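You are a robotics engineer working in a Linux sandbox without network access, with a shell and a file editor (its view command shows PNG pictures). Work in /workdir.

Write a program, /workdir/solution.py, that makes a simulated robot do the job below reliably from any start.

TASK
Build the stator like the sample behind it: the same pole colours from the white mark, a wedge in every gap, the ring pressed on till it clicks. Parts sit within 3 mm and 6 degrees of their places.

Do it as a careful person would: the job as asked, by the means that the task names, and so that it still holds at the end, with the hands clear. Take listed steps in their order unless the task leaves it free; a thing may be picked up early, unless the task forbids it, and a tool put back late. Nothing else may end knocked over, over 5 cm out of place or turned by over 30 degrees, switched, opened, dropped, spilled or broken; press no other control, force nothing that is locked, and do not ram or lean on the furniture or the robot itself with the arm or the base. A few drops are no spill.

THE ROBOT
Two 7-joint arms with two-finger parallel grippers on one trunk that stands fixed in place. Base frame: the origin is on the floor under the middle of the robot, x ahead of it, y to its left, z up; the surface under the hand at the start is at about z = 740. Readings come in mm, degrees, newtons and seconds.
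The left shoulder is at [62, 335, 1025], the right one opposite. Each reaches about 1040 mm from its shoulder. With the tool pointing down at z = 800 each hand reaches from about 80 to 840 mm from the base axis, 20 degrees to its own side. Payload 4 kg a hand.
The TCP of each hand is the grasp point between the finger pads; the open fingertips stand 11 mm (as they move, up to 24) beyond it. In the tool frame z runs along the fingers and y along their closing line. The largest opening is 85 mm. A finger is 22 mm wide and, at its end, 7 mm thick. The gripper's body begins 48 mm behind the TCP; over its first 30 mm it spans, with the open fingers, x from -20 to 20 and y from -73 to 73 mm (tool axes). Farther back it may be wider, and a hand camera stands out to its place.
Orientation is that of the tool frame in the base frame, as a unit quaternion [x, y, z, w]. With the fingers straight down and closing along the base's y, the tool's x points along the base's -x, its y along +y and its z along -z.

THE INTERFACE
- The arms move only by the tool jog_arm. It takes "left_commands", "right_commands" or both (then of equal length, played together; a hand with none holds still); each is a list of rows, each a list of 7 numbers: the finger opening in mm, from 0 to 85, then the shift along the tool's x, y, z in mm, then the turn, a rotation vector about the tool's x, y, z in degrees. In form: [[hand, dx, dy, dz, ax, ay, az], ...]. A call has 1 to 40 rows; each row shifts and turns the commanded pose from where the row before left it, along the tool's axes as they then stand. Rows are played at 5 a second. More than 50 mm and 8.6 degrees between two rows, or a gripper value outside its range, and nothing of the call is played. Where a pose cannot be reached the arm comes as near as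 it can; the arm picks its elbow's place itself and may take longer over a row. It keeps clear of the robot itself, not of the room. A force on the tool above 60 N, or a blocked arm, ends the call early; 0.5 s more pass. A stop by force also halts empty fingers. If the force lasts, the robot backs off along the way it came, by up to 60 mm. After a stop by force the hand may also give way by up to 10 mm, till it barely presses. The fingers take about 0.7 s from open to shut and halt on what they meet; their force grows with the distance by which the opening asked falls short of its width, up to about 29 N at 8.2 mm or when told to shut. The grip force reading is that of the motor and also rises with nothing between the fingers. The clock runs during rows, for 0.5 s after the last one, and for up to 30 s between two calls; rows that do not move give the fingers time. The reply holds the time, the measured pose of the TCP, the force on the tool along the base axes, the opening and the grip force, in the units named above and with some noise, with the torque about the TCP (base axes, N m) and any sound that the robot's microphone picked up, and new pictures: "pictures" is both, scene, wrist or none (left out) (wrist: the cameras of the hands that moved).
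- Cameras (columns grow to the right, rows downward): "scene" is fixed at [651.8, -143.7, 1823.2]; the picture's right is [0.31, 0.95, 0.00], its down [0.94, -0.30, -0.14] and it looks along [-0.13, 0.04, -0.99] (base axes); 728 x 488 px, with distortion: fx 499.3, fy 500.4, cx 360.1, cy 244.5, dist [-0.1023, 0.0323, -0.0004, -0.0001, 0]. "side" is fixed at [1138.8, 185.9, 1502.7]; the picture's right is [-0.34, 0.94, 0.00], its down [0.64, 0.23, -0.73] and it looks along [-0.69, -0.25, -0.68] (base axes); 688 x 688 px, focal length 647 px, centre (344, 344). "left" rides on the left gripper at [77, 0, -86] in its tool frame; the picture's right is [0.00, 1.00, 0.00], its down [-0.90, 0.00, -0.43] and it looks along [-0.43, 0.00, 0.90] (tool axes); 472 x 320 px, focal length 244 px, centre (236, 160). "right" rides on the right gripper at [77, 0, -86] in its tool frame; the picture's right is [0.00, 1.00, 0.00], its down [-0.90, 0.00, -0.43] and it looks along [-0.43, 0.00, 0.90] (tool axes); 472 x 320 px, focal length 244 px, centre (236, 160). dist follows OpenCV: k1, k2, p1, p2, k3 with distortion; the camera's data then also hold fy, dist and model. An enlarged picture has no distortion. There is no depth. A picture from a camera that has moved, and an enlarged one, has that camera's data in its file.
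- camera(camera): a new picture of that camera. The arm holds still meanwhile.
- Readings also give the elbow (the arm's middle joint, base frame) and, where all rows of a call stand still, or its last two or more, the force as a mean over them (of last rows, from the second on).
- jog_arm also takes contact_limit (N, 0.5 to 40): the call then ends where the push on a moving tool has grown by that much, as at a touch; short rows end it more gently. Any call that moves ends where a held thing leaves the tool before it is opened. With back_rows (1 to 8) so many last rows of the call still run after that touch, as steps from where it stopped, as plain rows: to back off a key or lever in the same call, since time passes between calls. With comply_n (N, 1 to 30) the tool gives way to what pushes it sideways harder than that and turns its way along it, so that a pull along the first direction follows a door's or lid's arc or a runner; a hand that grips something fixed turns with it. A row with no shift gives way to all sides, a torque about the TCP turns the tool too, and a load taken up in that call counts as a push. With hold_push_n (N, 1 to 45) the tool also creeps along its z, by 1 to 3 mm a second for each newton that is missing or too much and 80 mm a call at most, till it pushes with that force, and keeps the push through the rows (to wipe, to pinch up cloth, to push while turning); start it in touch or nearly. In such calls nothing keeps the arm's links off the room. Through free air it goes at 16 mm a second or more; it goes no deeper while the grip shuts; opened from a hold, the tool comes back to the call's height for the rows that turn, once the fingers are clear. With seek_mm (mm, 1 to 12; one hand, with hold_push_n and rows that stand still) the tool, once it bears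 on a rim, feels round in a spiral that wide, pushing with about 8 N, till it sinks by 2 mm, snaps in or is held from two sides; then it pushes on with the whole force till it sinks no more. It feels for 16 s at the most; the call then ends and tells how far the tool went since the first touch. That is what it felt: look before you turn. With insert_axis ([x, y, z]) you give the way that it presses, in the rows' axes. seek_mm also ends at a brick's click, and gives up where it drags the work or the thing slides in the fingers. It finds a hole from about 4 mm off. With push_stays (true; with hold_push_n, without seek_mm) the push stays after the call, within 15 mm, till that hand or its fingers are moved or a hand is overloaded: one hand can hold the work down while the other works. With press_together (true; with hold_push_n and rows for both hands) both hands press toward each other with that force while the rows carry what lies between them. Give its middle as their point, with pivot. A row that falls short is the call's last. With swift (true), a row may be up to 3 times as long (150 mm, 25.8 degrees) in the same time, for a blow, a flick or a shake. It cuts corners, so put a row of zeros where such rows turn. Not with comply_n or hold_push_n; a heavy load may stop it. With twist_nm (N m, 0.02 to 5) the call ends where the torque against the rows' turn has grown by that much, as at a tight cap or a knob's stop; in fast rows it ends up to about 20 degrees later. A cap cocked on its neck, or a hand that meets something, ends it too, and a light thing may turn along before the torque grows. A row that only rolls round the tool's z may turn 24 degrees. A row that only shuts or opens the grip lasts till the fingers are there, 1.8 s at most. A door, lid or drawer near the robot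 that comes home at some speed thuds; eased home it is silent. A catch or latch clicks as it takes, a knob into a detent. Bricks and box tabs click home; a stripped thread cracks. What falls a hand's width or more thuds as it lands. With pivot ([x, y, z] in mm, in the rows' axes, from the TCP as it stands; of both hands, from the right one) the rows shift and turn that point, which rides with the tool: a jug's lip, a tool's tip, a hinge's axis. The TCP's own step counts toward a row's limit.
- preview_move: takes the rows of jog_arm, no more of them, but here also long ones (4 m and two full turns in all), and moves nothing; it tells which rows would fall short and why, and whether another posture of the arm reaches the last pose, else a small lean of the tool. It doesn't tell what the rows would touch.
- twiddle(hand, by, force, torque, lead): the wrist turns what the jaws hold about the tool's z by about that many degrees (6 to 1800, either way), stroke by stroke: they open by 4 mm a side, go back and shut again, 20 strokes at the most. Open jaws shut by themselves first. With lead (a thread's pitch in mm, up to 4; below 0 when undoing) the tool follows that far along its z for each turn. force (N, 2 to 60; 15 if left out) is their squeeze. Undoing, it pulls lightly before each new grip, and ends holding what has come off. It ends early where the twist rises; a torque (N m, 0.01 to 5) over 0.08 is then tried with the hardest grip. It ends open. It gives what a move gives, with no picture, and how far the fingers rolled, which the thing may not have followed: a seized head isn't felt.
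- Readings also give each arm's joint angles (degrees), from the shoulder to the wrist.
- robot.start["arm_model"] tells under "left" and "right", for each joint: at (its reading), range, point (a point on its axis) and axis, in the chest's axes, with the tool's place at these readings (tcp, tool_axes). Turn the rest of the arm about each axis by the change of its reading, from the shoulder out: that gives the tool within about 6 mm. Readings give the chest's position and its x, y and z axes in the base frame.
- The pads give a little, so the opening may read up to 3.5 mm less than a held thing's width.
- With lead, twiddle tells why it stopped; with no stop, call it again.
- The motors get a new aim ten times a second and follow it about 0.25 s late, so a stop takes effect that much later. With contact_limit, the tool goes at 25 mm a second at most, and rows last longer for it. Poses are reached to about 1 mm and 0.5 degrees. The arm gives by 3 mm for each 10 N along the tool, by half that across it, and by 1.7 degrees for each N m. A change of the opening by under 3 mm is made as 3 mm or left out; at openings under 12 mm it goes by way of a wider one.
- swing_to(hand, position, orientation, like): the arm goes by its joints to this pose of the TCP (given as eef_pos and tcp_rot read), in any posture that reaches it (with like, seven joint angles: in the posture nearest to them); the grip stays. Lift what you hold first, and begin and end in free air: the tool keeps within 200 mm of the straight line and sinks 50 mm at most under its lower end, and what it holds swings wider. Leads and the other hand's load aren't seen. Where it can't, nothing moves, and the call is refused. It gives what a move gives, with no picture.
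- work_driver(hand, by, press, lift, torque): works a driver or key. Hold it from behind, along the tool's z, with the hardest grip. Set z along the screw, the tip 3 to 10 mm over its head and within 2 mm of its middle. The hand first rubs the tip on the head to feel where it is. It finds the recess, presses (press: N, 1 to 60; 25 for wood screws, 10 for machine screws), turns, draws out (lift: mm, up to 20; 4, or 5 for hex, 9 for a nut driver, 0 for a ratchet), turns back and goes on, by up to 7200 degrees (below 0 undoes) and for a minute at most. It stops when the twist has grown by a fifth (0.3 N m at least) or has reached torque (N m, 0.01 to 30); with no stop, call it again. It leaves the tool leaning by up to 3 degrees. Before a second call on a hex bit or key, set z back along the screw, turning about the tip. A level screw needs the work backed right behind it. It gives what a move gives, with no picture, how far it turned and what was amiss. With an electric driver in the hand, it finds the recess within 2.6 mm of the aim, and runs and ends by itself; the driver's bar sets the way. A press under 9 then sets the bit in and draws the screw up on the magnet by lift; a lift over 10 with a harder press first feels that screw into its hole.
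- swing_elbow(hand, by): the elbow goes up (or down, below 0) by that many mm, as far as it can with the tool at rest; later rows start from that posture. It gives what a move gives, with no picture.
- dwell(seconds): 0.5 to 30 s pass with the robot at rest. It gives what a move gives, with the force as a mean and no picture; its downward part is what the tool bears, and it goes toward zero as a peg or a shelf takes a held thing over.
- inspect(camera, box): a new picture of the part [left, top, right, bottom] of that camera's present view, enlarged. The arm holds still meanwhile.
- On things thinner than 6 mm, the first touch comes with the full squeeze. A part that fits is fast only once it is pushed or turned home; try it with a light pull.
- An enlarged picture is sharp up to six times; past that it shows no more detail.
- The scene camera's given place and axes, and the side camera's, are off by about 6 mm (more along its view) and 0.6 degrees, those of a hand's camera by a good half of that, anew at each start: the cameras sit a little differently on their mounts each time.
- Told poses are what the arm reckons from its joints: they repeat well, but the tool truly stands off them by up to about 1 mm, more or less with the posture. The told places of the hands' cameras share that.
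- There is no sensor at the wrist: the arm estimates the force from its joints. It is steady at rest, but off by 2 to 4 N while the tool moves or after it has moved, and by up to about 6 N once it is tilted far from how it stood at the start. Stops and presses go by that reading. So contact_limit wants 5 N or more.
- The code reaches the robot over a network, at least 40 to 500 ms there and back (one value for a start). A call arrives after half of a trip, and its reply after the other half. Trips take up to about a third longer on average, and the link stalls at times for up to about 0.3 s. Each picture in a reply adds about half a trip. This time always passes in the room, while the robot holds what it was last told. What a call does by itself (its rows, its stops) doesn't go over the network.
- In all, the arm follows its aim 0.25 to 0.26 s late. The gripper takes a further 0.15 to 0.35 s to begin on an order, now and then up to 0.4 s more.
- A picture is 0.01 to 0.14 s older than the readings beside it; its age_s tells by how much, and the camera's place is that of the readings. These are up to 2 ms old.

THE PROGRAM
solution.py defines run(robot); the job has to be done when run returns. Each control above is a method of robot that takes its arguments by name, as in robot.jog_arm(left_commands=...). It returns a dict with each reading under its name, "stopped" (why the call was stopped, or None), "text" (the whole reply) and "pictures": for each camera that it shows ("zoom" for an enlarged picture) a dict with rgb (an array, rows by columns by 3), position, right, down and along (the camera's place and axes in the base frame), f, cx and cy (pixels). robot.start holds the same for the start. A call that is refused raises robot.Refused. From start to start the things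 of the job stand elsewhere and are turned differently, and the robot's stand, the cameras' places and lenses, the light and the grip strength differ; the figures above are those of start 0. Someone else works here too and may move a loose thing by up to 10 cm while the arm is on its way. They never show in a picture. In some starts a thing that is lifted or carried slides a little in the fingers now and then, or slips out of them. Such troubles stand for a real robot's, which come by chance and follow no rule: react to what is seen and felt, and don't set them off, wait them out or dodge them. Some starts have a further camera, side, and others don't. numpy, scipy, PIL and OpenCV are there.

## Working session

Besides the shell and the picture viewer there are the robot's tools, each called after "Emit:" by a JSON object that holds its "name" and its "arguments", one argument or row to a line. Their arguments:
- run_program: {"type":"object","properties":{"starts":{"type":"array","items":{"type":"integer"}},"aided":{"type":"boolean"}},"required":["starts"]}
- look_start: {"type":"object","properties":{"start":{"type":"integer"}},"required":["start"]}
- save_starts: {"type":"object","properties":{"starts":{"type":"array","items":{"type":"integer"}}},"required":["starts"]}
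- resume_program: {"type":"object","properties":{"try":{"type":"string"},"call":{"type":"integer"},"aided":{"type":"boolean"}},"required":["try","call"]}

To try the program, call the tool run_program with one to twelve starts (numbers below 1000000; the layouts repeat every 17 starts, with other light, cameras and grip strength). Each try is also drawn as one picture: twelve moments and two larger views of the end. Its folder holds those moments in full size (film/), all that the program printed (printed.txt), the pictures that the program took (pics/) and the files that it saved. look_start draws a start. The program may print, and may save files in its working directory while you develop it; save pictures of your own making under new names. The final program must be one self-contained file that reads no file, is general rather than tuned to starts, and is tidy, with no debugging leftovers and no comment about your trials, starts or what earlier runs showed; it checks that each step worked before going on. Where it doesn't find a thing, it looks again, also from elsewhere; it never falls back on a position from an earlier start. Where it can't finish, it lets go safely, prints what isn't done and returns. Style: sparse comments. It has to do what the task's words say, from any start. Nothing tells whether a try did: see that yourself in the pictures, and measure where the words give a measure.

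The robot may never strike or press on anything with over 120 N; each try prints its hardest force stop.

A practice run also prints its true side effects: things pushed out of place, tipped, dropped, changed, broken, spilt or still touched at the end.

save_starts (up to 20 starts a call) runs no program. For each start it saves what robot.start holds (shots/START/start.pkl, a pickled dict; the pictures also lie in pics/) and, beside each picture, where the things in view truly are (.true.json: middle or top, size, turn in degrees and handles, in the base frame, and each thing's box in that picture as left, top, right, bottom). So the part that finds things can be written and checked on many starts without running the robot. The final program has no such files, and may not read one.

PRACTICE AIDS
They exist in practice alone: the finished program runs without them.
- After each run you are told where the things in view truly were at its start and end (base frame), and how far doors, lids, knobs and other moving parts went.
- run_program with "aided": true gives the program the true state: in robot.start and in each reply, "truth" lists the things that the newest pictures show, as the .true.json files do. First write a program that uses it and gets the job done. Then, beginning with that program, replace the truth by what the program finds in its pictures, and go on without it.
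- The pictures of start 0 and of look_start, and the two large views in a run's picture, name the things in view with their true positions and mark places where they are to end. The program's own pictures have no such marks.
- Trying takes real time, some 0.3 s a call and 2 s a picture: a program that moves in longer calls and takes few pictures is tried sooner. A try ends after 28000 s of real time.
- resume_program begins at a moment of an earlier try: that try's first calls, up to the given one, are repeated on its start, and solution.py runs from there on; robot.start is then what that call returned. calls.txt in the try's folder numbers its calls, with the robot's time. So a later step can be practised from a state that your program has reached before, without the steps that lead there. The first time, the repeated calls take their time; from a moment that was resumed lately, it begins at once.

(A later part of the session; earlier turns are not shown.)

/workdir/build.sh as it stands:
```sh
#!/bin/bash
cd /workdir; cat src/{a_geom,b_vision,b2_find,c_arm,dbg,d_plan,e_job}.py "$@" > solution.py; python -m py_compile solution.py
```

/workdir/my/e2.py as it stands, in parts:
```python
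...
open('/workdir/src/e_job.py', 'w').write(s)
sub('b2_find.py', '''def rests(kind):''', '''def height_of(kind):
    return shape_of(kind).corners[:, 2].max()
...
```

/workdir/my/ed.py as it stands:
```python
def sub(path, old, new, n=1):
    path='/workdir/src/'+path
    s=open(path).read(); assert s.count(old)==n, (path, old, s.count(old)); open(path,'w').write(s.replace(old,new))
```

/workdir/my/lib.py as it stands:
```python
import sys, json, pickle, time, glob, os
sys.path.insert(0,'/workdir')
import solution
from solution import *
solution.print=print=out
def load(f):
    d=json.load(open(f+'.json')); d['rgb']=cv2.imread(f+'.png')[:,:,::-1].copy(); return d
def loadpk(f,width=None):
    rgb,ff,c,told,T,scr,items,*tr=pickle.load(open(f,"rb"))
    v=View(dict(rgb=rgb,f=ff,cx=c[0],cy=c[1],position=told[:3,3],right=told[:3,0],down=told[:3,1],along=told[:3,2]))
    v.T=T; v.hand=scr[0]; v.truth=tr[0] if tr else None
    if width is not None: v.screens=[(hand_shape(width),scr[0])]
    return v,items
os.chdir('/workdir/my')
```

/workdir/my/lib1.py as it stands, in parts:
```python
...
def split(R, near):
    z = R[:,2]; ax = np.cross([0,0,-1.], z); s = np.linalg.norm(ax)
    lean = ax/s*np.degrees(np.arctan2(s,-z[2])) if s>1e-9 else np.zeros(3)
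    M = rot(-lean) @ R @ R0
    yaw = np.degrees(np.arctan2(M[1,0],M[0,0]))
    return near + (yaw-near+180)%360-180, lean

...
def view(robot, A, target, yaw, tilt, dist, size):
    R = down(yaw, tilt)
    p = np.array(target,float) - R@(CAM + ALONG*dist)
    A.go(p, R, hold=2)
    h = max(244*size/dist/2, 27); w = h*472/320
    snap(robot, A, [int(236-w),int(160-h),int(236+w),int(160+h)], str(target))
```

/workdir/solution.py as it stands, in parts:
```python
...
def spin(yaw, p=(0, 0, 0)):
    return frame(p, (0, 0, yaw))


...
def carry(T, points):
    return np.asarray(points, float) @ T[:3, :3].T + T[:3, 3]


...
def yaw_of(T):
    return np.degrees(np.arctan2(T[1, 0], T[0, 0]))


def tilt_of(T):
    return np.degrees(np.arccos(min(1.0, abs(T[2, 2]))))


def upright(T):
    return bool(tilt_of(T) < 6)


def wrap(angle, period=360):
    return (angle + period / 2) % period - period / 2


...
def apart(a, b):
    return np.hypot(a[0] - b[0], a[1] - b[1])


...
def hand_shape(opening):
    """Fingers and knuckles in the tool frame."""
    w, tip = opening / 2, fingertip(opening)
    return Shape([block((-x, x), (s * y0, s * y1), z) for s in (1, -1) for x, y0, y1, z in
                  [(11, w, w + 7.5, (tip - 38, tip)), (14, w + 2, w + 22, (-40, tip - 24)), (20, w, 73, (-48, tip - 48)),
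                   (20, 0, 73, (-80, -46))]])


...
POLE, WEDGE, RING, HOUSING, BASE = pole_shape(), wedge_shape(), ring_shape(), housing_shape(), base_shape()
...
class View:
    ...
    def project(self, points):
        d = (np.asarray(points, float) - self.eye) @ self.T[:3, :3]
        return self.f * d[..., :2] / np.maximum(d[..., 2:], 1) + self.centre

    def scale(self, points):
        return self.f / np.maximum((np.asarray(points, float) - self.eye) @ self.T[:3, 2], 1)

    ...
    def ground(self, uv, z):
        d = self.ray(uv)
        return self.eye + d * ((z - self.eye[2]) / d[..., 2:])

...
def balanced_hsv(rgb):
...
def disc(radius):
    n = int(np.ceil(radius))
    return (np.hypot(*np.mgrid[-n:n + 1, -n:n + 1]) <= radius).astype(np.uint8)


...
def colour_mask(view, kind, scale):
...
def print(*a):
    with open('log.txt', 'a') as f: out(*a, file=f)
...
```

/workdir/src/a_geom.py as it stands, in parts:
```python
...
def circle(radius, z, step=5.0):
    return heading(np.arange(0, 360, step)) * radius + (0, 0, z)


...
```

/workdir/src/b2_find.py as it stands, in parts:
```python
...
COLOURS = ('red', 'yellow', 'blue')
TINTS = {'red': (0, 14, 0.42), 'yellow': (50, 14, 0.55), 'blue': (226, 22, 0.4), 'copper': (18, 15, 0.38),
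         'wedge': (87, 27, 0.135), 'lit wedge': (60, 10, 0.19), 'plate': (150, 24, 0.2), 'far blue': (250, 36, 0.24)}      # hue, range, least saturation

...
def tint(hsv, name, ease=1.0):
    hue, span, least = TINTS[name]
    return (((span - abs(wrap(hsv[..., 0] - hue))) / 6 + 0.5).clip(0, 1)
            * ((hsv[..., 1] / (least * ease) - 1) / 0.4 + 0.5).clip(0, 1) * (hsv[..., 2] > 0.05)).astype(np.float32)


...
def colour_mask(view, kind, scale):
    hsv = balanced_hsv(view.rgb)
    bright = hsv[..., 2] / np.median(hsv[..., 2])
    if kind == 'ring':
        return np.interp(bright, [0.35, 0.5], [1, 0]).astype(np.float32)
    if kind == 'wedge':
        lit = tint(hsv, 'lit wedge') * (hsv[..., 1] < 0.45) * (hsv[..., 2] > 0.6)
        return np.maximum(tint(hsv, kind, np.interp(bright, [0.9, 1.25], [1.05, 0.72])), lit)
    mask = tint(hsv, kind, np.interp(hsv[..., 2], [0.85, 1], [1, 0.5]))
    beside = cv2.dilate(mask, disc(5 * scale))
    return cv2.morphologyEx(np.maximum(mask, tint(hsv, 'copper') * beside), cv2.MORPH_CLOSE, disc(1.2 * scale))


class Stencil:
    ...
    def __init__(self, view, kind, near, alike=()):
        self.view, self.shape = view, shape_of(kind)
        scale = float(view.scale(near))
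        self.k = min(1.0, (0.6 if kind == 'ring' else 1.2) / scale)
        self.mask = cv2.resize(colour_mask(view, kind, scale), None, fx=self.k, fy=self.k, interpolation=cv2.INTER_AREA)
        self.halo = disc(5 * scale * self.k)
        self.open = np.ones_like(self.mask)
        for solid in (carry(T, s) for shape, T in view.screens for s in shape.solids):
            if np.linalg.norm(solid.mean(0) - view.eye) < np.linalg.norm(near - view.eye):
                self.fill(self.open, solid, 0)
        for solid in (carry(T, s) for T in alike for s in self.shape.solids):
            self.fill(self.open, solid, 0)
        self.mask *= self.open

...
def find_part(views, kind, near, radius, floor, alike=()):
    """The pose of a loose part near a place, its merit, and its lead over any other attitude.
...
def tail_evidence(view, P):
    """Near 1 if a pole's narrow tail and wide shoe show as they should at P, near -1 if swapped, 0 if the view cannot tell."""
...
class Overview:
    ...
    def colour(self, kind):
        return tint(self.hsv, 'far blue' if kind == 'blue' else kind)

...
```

View /workdir/my/m1.jpg

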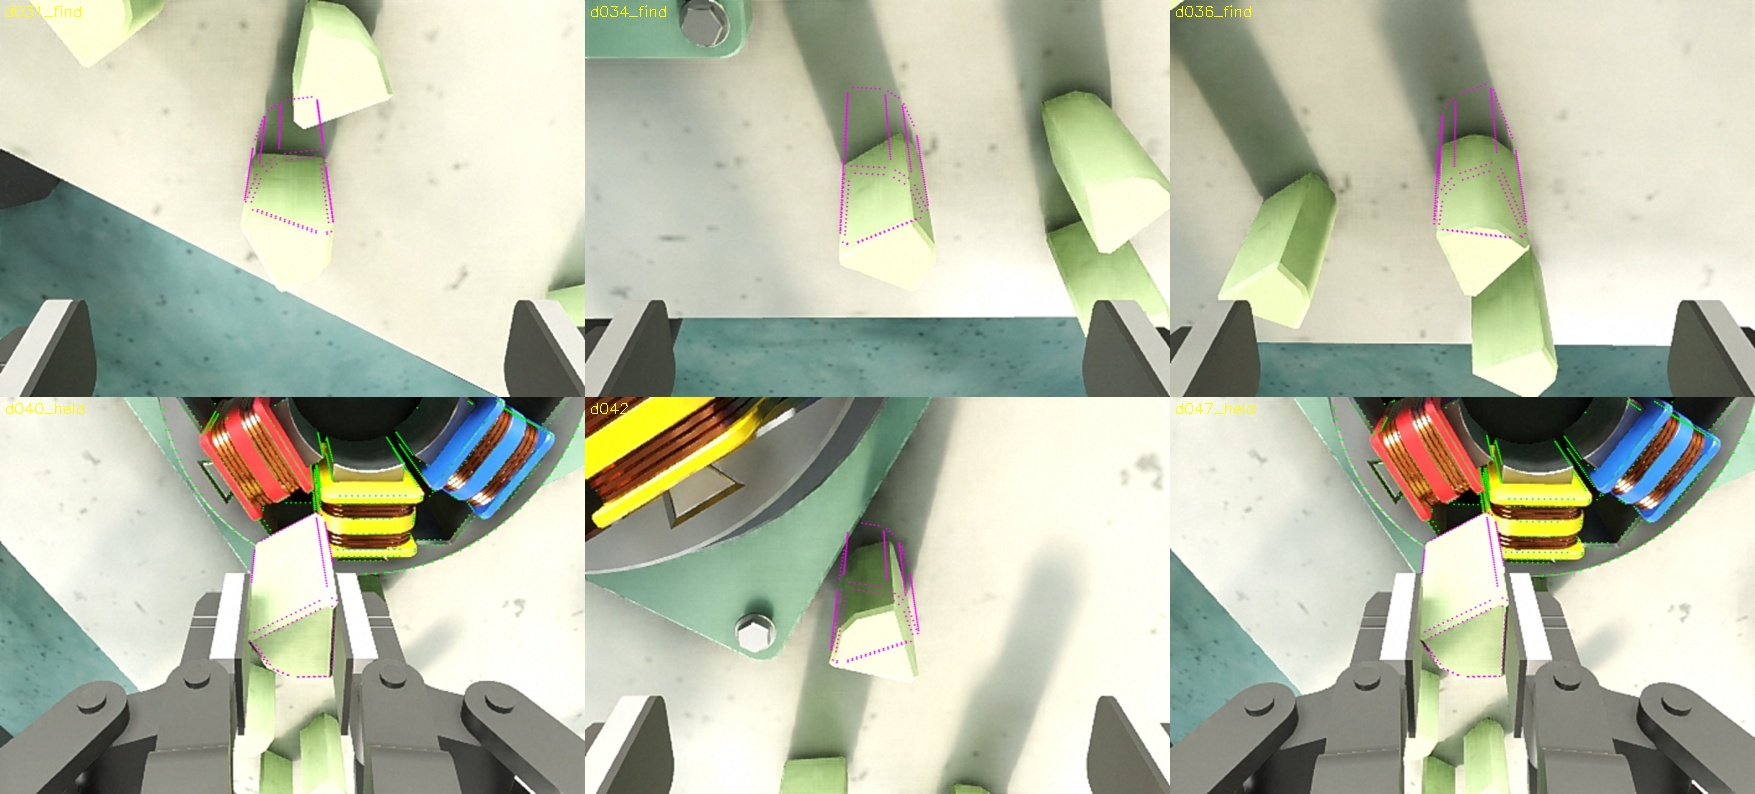

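```bash
cd /workdir && cat > my/t14.py <<'EOF'
from lib import *
import solution
solution.print=lambda *a:None
def truth_pose(t):
    if t.get('tilt',0)>3: return None
    c=np.array(t['centre']); 
    return spin(t['yaw'],c-(0,0,26))
def sil(v,shape,T,shape_img):
    im=np.zeros(shape_img,np.uint8)
    for s in shape.solids:
        cv2.fillConvexPoly(im,cv2.convexHull(((v.project(carry(T,s))-0.5).clip(-3000,3000)*16).astype(np.int32)),1,shift=4)
    return im
if __name__=='__main__':
    rows=[]
    rng=np.random.default_rng(0)
    for f in sorted(glob.glob('../runs/0[12][81]_*/d*_find.pkl')+glob.glob('../runs/0[12][81]_*/d*_hover.pkl')):
        v,items=loadpk(f,85)
        if not v.truth: continue
        W=[truth_pose(t) for t in v.truth['truth'] if 'wedge' in t['name'] and t['centre'][2]<770]
        if not W or any(w is None for w in W): continue
        mid=v.ground(np.array(v.rgb.shape[1::-1])/2, 766)
        if min(apart(w[:3,3],mid) for w in W)>40: continue
        H=v.rgb.shape[:2]
        inside=np.max([sil(v,WEDGE,w,H) for w in W],0)
        hand=sil(v,hand_shape(v.truth['width']),v.hand,H)
        k=float(v.scale(W[0][:3,3]))
        a=cv2.erode(inside,disc(1.2*k))&(1-cv2.dilate(hand,disc(4)))
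        b=(cv2.dilate(inside,disc(20*k))-cv2.dilate(inside,disc(1.5*k)))&(1-cv2.dilate(hand,disc(4)))
        hsv=balanced_hsv(v.rgb); med=np.median(hsv[...,2])
        sm=cv2.GaussianBlur(v.rgb.astype(np.float32),(0,0),0.7)
        st=int(f.split('start')[1].split('/')[0])
        for lab,m in ((1,a),(0,b)):
            ys,xs=np.nonzero(m)
            if len(ys)<50: continue
            i=rng.choice(len(ys),300)
            rows.append(np.c_[np.full(300,st),np.full(300,lab),hsv[ys[i],xs[i]],np.full(300,med),sm[ys[i],xs[i]]])
    R=np.vstack(rows); np.save('px.npy',R); print(R.shape, np.unique(R[:,0],return_counts=True))
EOF
export OMP_NUM_THREADS=1; python my/t14.py; python -c "import matplotlib; print(matplotlib.__version__)"; python -c "import sklearn" ; python - <<'EOF'
import pickle,glob
f=sorted(glob.glob('/workdir/runs/021_start17/d031*pkl'))[0]
d=pickle.load(open(f,'rb')); print(d[-1]['truth'][:3])
EOF
```

```text
(135000, 9) (array([ 3.,  5.,  6.,  7.,  8.,  9., 10., 11., 12., 14., 15., 16., 17.]), array([ 7200, 15000, 12000,  2400,  7800,  7200,  7800, 16800,  9600,
        7200,  7200,  2400, 32400]))
[{'name': 'red pole', 'centre': [507.0, -170.0, 787.0], 'size': [38.0, 37.0, 66.0], 'yaw': -180.0, 'tilt': 0, 'foot_top_z': [754.0, 820.0]}, {'name': 'coil wedge', 'centre': [383.0, -382.0, 766.0], 'size': [26.0, 25.0, 52.0], 'yaw': -93.0, 'tilt': 0, 'foot_top_z': [740.0, 792.0]}, {'name': 'yellow pole', 'centre': [531.0, -211.0, 787.0], 'size': [38.0, 37.0, 66.0], 'yaw': -120.0, 'tilt': 0, 'foot_top_z': [754.0, 820.0]}]Traceback (most recent call last):
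  File "<string>", line 1, in <module>
    import matplotlib; print(matplotlib.__version__)
    ^^^^^^^^^^^^^^^^^
ModuleNotFoundError: No module named 'matplotlib'
Traceback (most recent call last):
  File "<string>", line 1, in <module>
    import sklearn
ModuleNotFoundError: No module named 'sklearn'
```

```bash
cd /workdir/my && cat > t15.py <<'EOF'
import numpy as np, cv2
R=np.load('px.npy'); sts=np.unique(R[:,0])
W=260
tiles=[]
for st in sts:
    r=R[R[:,0]==st]; r=r[np.random.permutation(len(r))[:7000]]
    a=np.full((W,W,3),255,np.uint8); b=a.copy()
    for s,l,h,sa,v,med,*_ in r:
        col=(0,150,0) if l else (0,0,255)
        if 40<h<135: cv2.circle(a,(int(v/med/1.8*W),int(W-sa/0.6*W)),0,col,1)
        if sa>0.06: cv2.circle(b,(int(h/200*W),int(W-v/med/1.8*W)),0,col,1)
    for im in (a,):
        for y in (0.1,0.2,0.3): cv2.line(im,(0,int(W-y/0.6*W)),(W,int(W-y/0.6*W)),(180,180,180))
        cv2.line(im,(int(W/1.8),0),(int(W/1.8),W),(180,180,180))
    for x in (50,60,90,120): cv2.line(b,(int(x/200*W),0),(int(x/200*W),W),(180,180,180))
    cv2.putText(a,'%d med %.2f'%(st,np.median(r[:,5])),(3,14),0,0.5,(0,0,0))
    tiles.append(np.hstack([a,b,np.zeros((W,2,3),np.uint8)]))
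while len(tiles)%3: tiles.append(tiles[0]*0)
cv2.imwrite('m1.png',np.vstack([np.hstack(tiles[i:i+3]) for i in range(0,len(tiles),3)]))
EOF
python t15.py
```

```text
(no output)
```

View /workdir/my/m1.png

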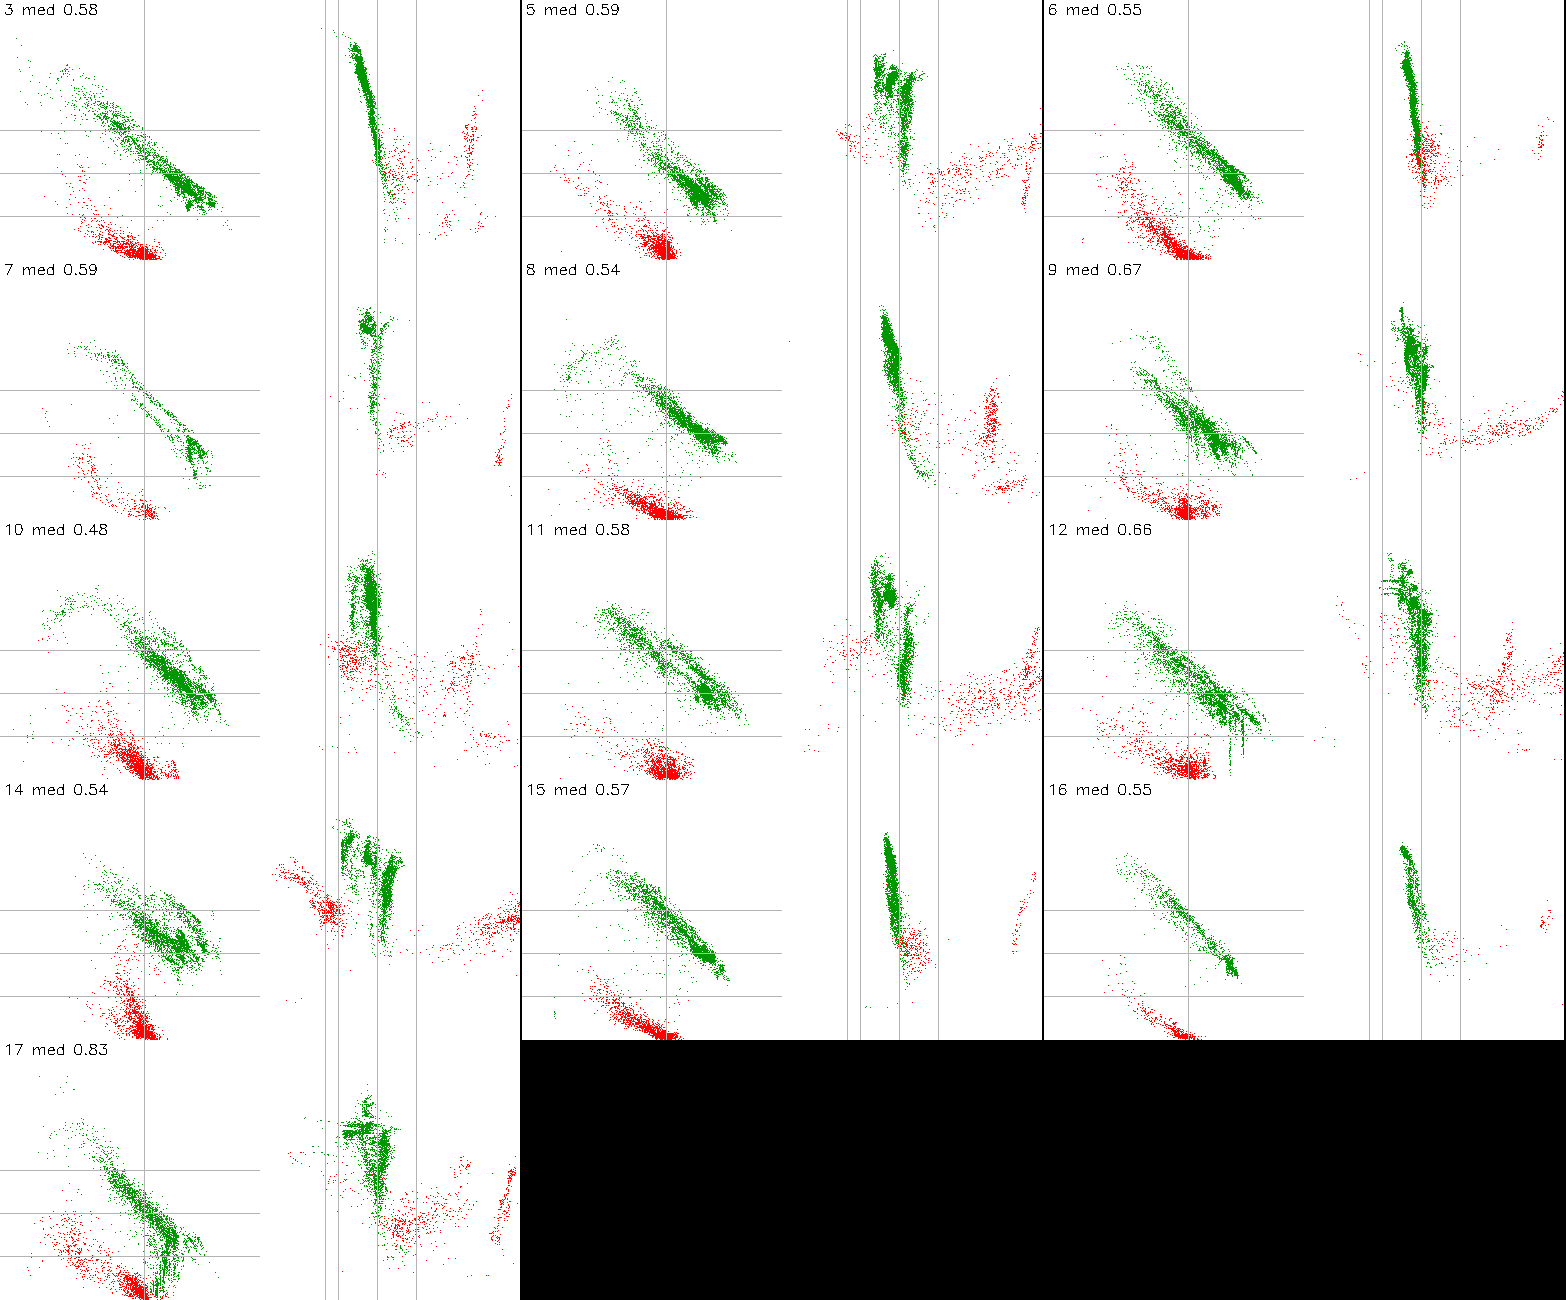

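```bash
cd /workdir && cat > my/e1.py <<'EOF'
from ed import sub
sub('b2_find.py',"""         'wedge': (87, 27, 0.135), 'lit wedge': (60, 10, 0.19), 'plate': (150, 24, 0.2), 'far blue': (250, 36, 0.24)}      # hue, range, least saturation""",
"""         'wedge': (84, 34, 0.135), 'far wedge': (87, 27, 0.135), 'plate': (150, 24, 0.2), 'far blue': (250, 36, 0.24)}""")
sub('b2_find.py',"""TINTS = {""","""# hue, its range, and the least saturation
TINTS = {""")
sub('b2_find.py',"""        lit = tint(hsv, 'lit wedge') * (hsv[..., 1] < 0.45) * (hsv[..., 2] > 0.6)
        return np.maximum(tint(hsv, kind, np.interp(bright, [0.9, 1.25], [1.05, 0.72])), lit)
""","""        ease = np.interp(bright, [0.4, 1, 1.3], [2.1, 0.9, 0.6]) * np.interp(view.rgb[..., 1], [238, 253], [1, 0.5])
        return tint(hsv, kind, ease) * ((hsv[..., 0] > 70) | (hsv[..., 1] < 3.2 * TINTS[kind][2] * ease))
""")
sub('b2_find.py',"""        self.open = np.ones_like(self.mask)
""","""        self.open = cv2.resize(np.float32(view.rgb.min(2) < 244), self.mask.shape[::-1], interpolation=cv2.INTER_AREA)
""")
sub('b2_find.py',"""        return tint(self.hsv, 'far blue' if kind == 'blue' else kind)""","""        return tint(self.hsv, 'far ' + kind if kind in ('blue', 'wedge') else kind)""")
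EOF
cp -r src src_v3; (cd my; python e1.py); ./build.sh
cat > my/t12.py <<'EOF'
from lib import *
import solution
solution.print=lambda *a:None
rows=[];t0=time.time()
fs=sorted(f for p in sys.argv[3:] for f in glob.glob('../runs/%s/d*_find.pkl'%p))
for f in fs[int(sys.argv[1])::2]:
    v, items = loadpk(f, 85)
    mid=v.ground(np.array(v.rgb.shape[1::-1])/2, 772)
    tr=[t for t in v.truth['truth'] if ('pole' in t['name'] or 'wedge' in t['name']) and t['centre'][2]<778]
    if not tr: continue
    t=min(tr,key=lambda t: apart(t['centre'],mid))
    if apart(t['centre'],mid)>30: continue
    kind=t['name'].replace('coil ','').replace(' pole','')
    if sys.argv[2]!='all' and (kind=='wedge')!=(sys.argv[2]=='wedge'): continue
    P,m,lead=find_part([v],kind,np.array([*mid[:2],768]),26,740.3)
    if P is None: print(f[8:],kind,'NONE',t['centre']); continue
    ev=tail_evidence(v,P) if kind!='wedge' else 1
    if ev<0: P=P@spin(180)
    e=wrap(yaw_of(P)-t['yaw']); d=apart(carry(P,(0,0,30)),t['centre'])
    sure=m>0.7 and lead>0.04 and upright(P) and abs(ev)>=0.45
    bad=bool(abs(e)>6 or d>4 or not upright(P)) if not t.get('tilt') else upright(P)
    rows.append((sure,bad,m,lead))
    if bad or m<0.7: print(f[8:],kind,'sure' if sure else '-','m %.2f lead %.2f ev %.2f e %.0f d %.1f tilt %.0f'%(m,lead,ev,e,d,tilt_of(P)),'true z',t['centre'][2],t.get('tilt'))
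r=np.array(rows,float); print(len(r),'sure',r[:,0].mean(),'bad',r[:,1].sum(),'sure&bad',(r[:,0]*r[:,1]>0).sum(),'t',(time.time()-t0)/len(r))
EOF
cd my; export OMP_NUM_THREADS=1; (python t12.py 0 wedge '018_*' '021_*' > o0.txt & python t12.py 1 wedge '018_*' '021_*' > o1.txt; wait); cat o0.txt o1.txt
```

```text
018_start12/d054_find.pkl wedge sure m 0.81 lead 0.07 ev 1.00 e -8 d 1.5 tilt 0 true z 766.0 0
021_start17/d031_find.pkl wedge - m 0.60 lead 0.01 ev 1.00 e 79 d 13.4 tilt 0 true z 766.0 0
021_start17/d035_find.pkl wedge - m 0.48 lead 0.07 ev 1.00 e 0 d 0.6 tilt 0 true z 766.0 0
021_start17/d042_find.pkl wedge - m 0.61 lead 0.06 ev 1.00 e 2 d 0.2 tilt 0 true z 766.0 0
021_start17/d044_find.pkl wedge - m 0.68 lead 0.05 ev 1.00 e -119 d 1.1 tilt 0 true z 766.0 0
021_start17/d066_find.pkl wedge - m 0.54 lead 0.03 ev 1.00 e 4 d 0.8 tilt 0 true z 766.0 0
021_start17/d073_find.pkl wedge - m 0.51 lead 0.01 ev 1.00 e -133 d 2.1 tilt 0 true z 766.0 0
021_start17/d082_find.pkl wedge - m 0.64 lead 0.07 ev 1.00 e -0 d 0.8 tilt 0 true z 766.0 0
021_start17/d091_find.pkl wedge - m 0.54 lead 0.00 ev 1.00 e -179 d 12.6 tilt 0 true z 766.0 0
021_start17/d107_find.pkl wedge - m 0.57 lead 0.07 ev 1.00 e 0 d 0.1 tilt 0 true z 766.0 0
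83 sure 0.7228915662650602 bad 5.0 sure&bad 1 t 1.449909072324454
021_start16/d044_find.pkl wedge sure m 0.79 lead 0.07 ev 1.00 e -116 d 49.5 tilt 0 true z 748.0 90
021_start17/d036_find.pkl wedge - m 0.76 lead 0.01 ev 1.00 e -7 d 1.2 tilt 0 true z 766.0 0
021_start17/d043_find.pkl wedge - m 0.48 lead 0.02 ev 1.00 e 4 d 0.8 tilt 0 true z 766.0 0
021_start17/d061_find.pkl wedge - m 0.61 lead 0.02 ev 1.00 e 121 d 0.5 tilt 0 true z 766.0 0
021_start17/d063_find.pkl wedge - m 0.77 lead 0.01 ev 1.00 e -6 d 0.8 tilt 0 true z 766.0 0
021_start17/d078_find.pkl wedge - m 0.61 lead 0.03 ev 1.00 e 13 d 2.3 tilt 0 true z 766.0 0
021_start17/d081_find.pkl wedge - m 0.61 lead 0.00 ev 1.00 e 57 d 14.0 tilt 0 true z 766.0 0
021_start17/d088_find.pkl wedge - m 0.64 lead 0.01 ev 1.00 e 122 d 0.6 tilt 0 true z 766.0 0
021_start17/d098_find.pkl wedge - m 0.70 lead 0.02 ev 1.00 e -100 d 4.9 tilt 0 true z 766.0 0
021_start17/d106_find.pkl wedge sure m 0.88 lead 0.13 ev 1.00 e 84 d 46.4 tilt 0 true z 766.0 0
81 sure 0.7654320987654321 bad 9.0 sure&bad 2 t 1.4594908643651892
```

```bash
cd /workdir/my && cat > t16.py <<'EOF'
from lib import *
from t14 import truth_pose
import solution
solution.print=lambda *a:None
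tiles=[]
for a in sys.argv[2:]:
    f=glob.glob('../runs/%s*.pkl'%a)[0]
    v,items=loadpk(f,85)
    mid=v.ground(np.array(v.rgb.shape[1::-1])/2, 772)
    m=colour_mask(v,sys.argv[1],float(v.scale(mid)))
    im=v.rgb[:,:,::-1].copy()
    mm=np.dstack([m*255]*3).astype(np.uint8); mm[v.rgb.min(2)>=244]=(255,100,0)
    cv2.putText(im,a,(3,14),0,0.5,(0,0,255))
    tiles.append(np.hstack([im,mm]))
while len(tiles)%2: tiles.append(tiles[0]*0)
cv2.imwrite('m1.jpg',np.vstack([np.hstack(tiles[i:i+2]) for i in range(0,len(tiles),2)]))
EOF
python t16.py wedge 021_start17/d031 021_start17/d035 021_start17/d044 021_start17/d073 021_start17/d091 021_start17/d061 021_start17/d106 021_start16/d044
```

```text
(no output)
```

View /workdir/my/m1.jpg

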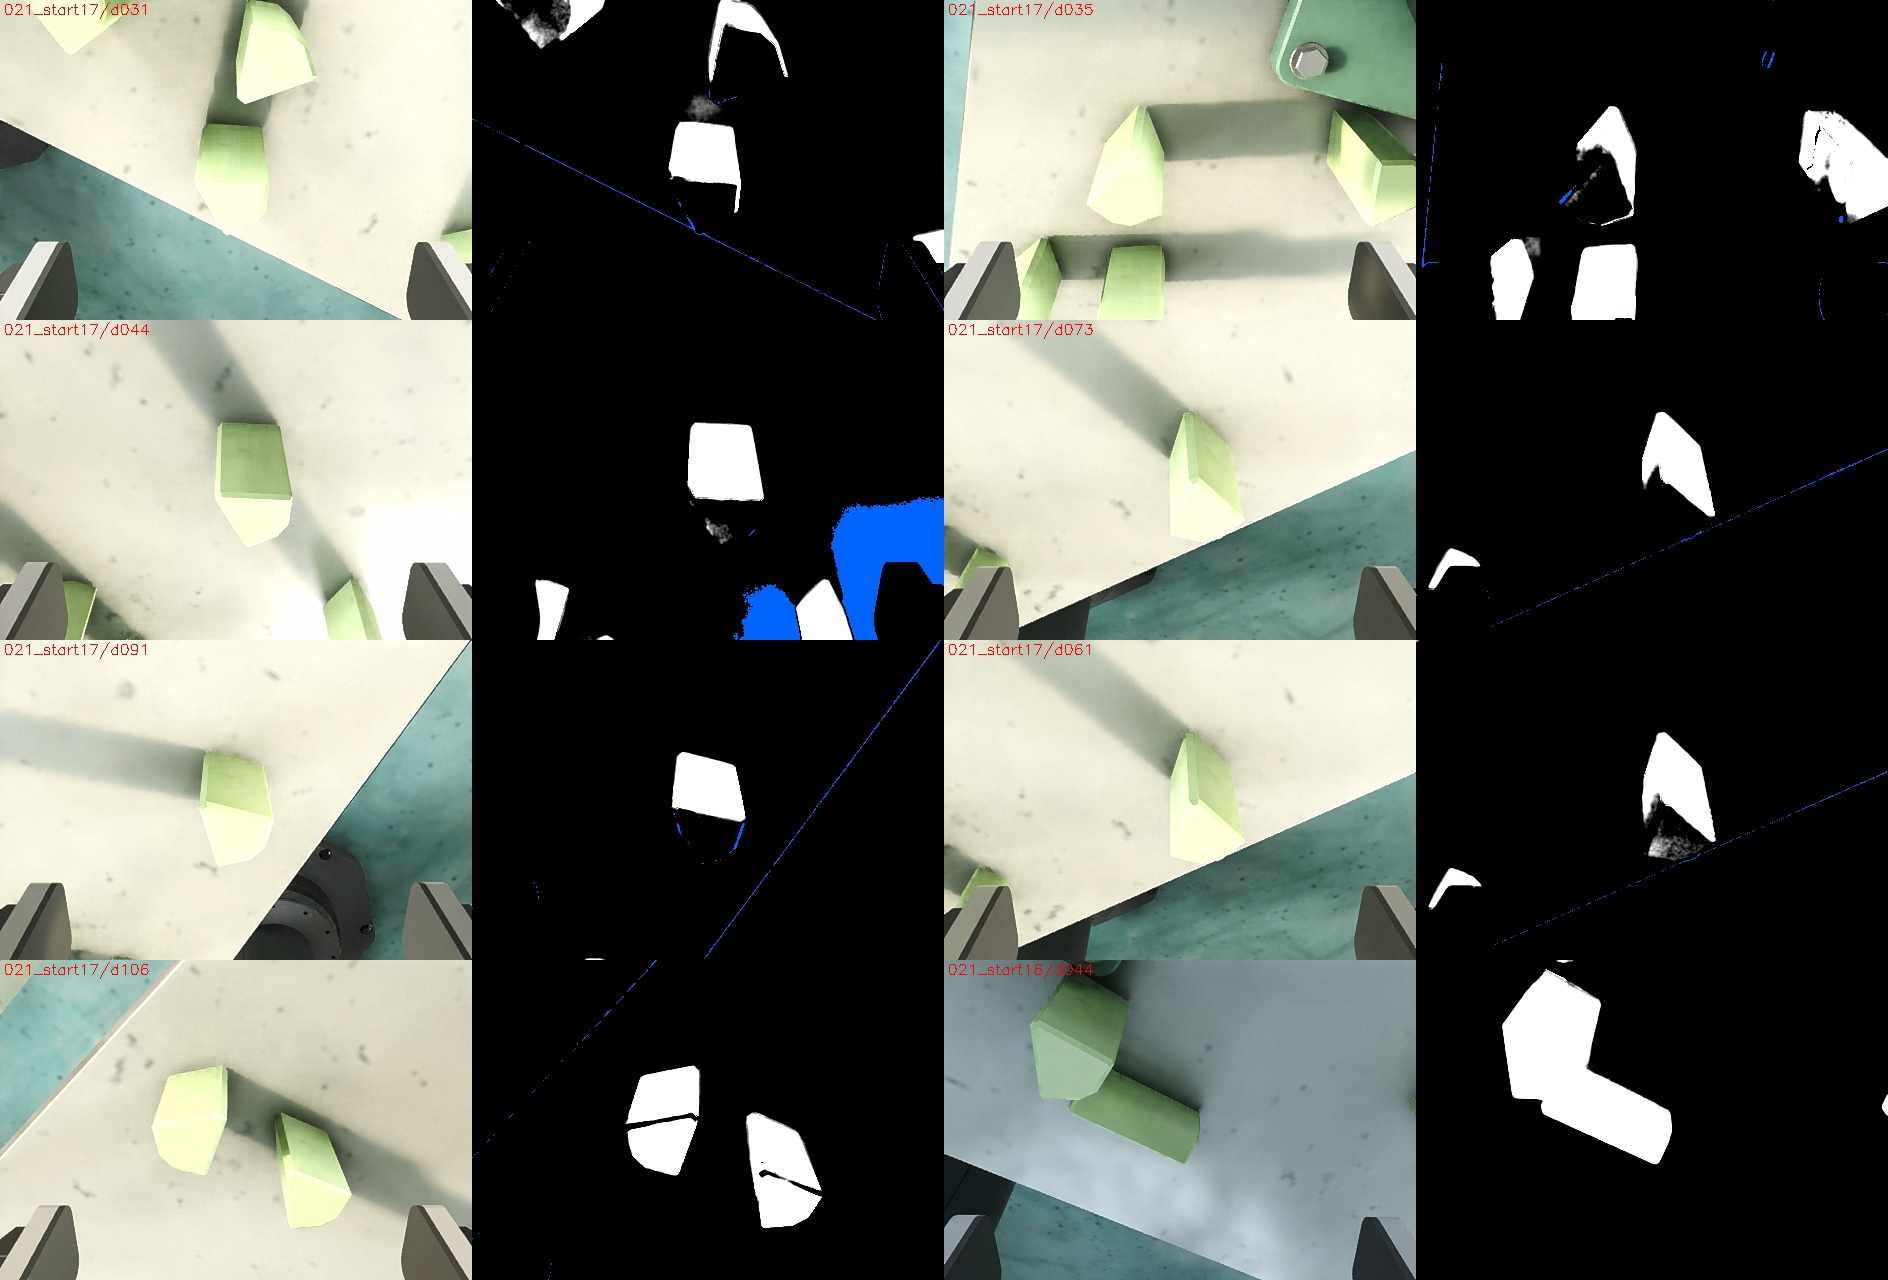

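```bash
cd /workdir && cat > my/e1.py <<'EOF'
from ed import sub
sub('b2_find.py',"""        ease = np.interp(bright, [0.4, 1, 1.3], [2.1, 0.9, 0.6]) * np.interp(view.rgb[..., 1], [238, 253], [1, 0.5])
        return tint(hsv, kind, ease) * ((hsv[..., 0] > 70) | (hsv[..., 1] < 3.2 * TINTS[kind][2] * ease))
""","""        ease = np.interp(bright, [0.4, 1, 1.3], [2.1, 0.9, 0.6]) * np.interp(view.rgb[..., 1], [230, 250], [1, 0.6])
        red, green, blue = cv2.GaussianBlur(view.rgb.astype(np.float32), (0, 0), 0.7).transpose(2, 0, 1)
        clipped = (green > 246) & (green > red - 1.5) & (abs(green - blue - 45) < 28) & (bright > 1.04)
        return np.maximum(tint(hsv, kind, ease) * ((hsv[..., 0] > 70) | (hsv[..., 1] < 0.43 * ease)), clipped)
""")
sub('b2_find.py',"""        self.open = cv2.resize(np.float32(view.rgb.min(2) < 244), self.mask.shape[::-1], interpolation=cv2.INTER_AREA)
""","""        dim = cv2.resize(np.float32(view.rgb[..., 1:].min(2) < 232), self.mask.shape[::-1], interpolation=cv2.INTER_AREA)
        self.open = np.maximum(dim, self.mask > 0.5)      # what is neither hidden nor blown out
""")
EOF
(cd my; python e1.py); ./build.sh; cd my;  python t16.py wedge 021_start17/d031 021_start17/d035 021_start17/d044 021_start17/d073 021_start17/d091 021_start17/d061 021_start17/d042 021_start17/d040;  export OMP_NUM_THREADS=1; (python t12.py 0 all '021_*17' '018_*17' > o0.txt & python t12.py 1 all '021_*17' '018_*17' > o1.txt; wait); cat o0.txt o1.txt
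```

```text
30 sure 0.8666666666666667 bad 0.0 sure&bad 0 t 1.7707666238149007
018_start17/d021_find.pkl yellow - m 0.69 lead 0.22 ev 1.00 e -1 d 0.5 tilt 0 true z 773.0 0
021_start17/d043_find.pkl wedge - m 0.72 lead 0.00 ev 1.00 e -143 d 4.2 tilt 0 true z 766.0 0
27 sure 0.7407407407407407 bad 1.0 sure&bad 0 t 1.7839035016519051
```

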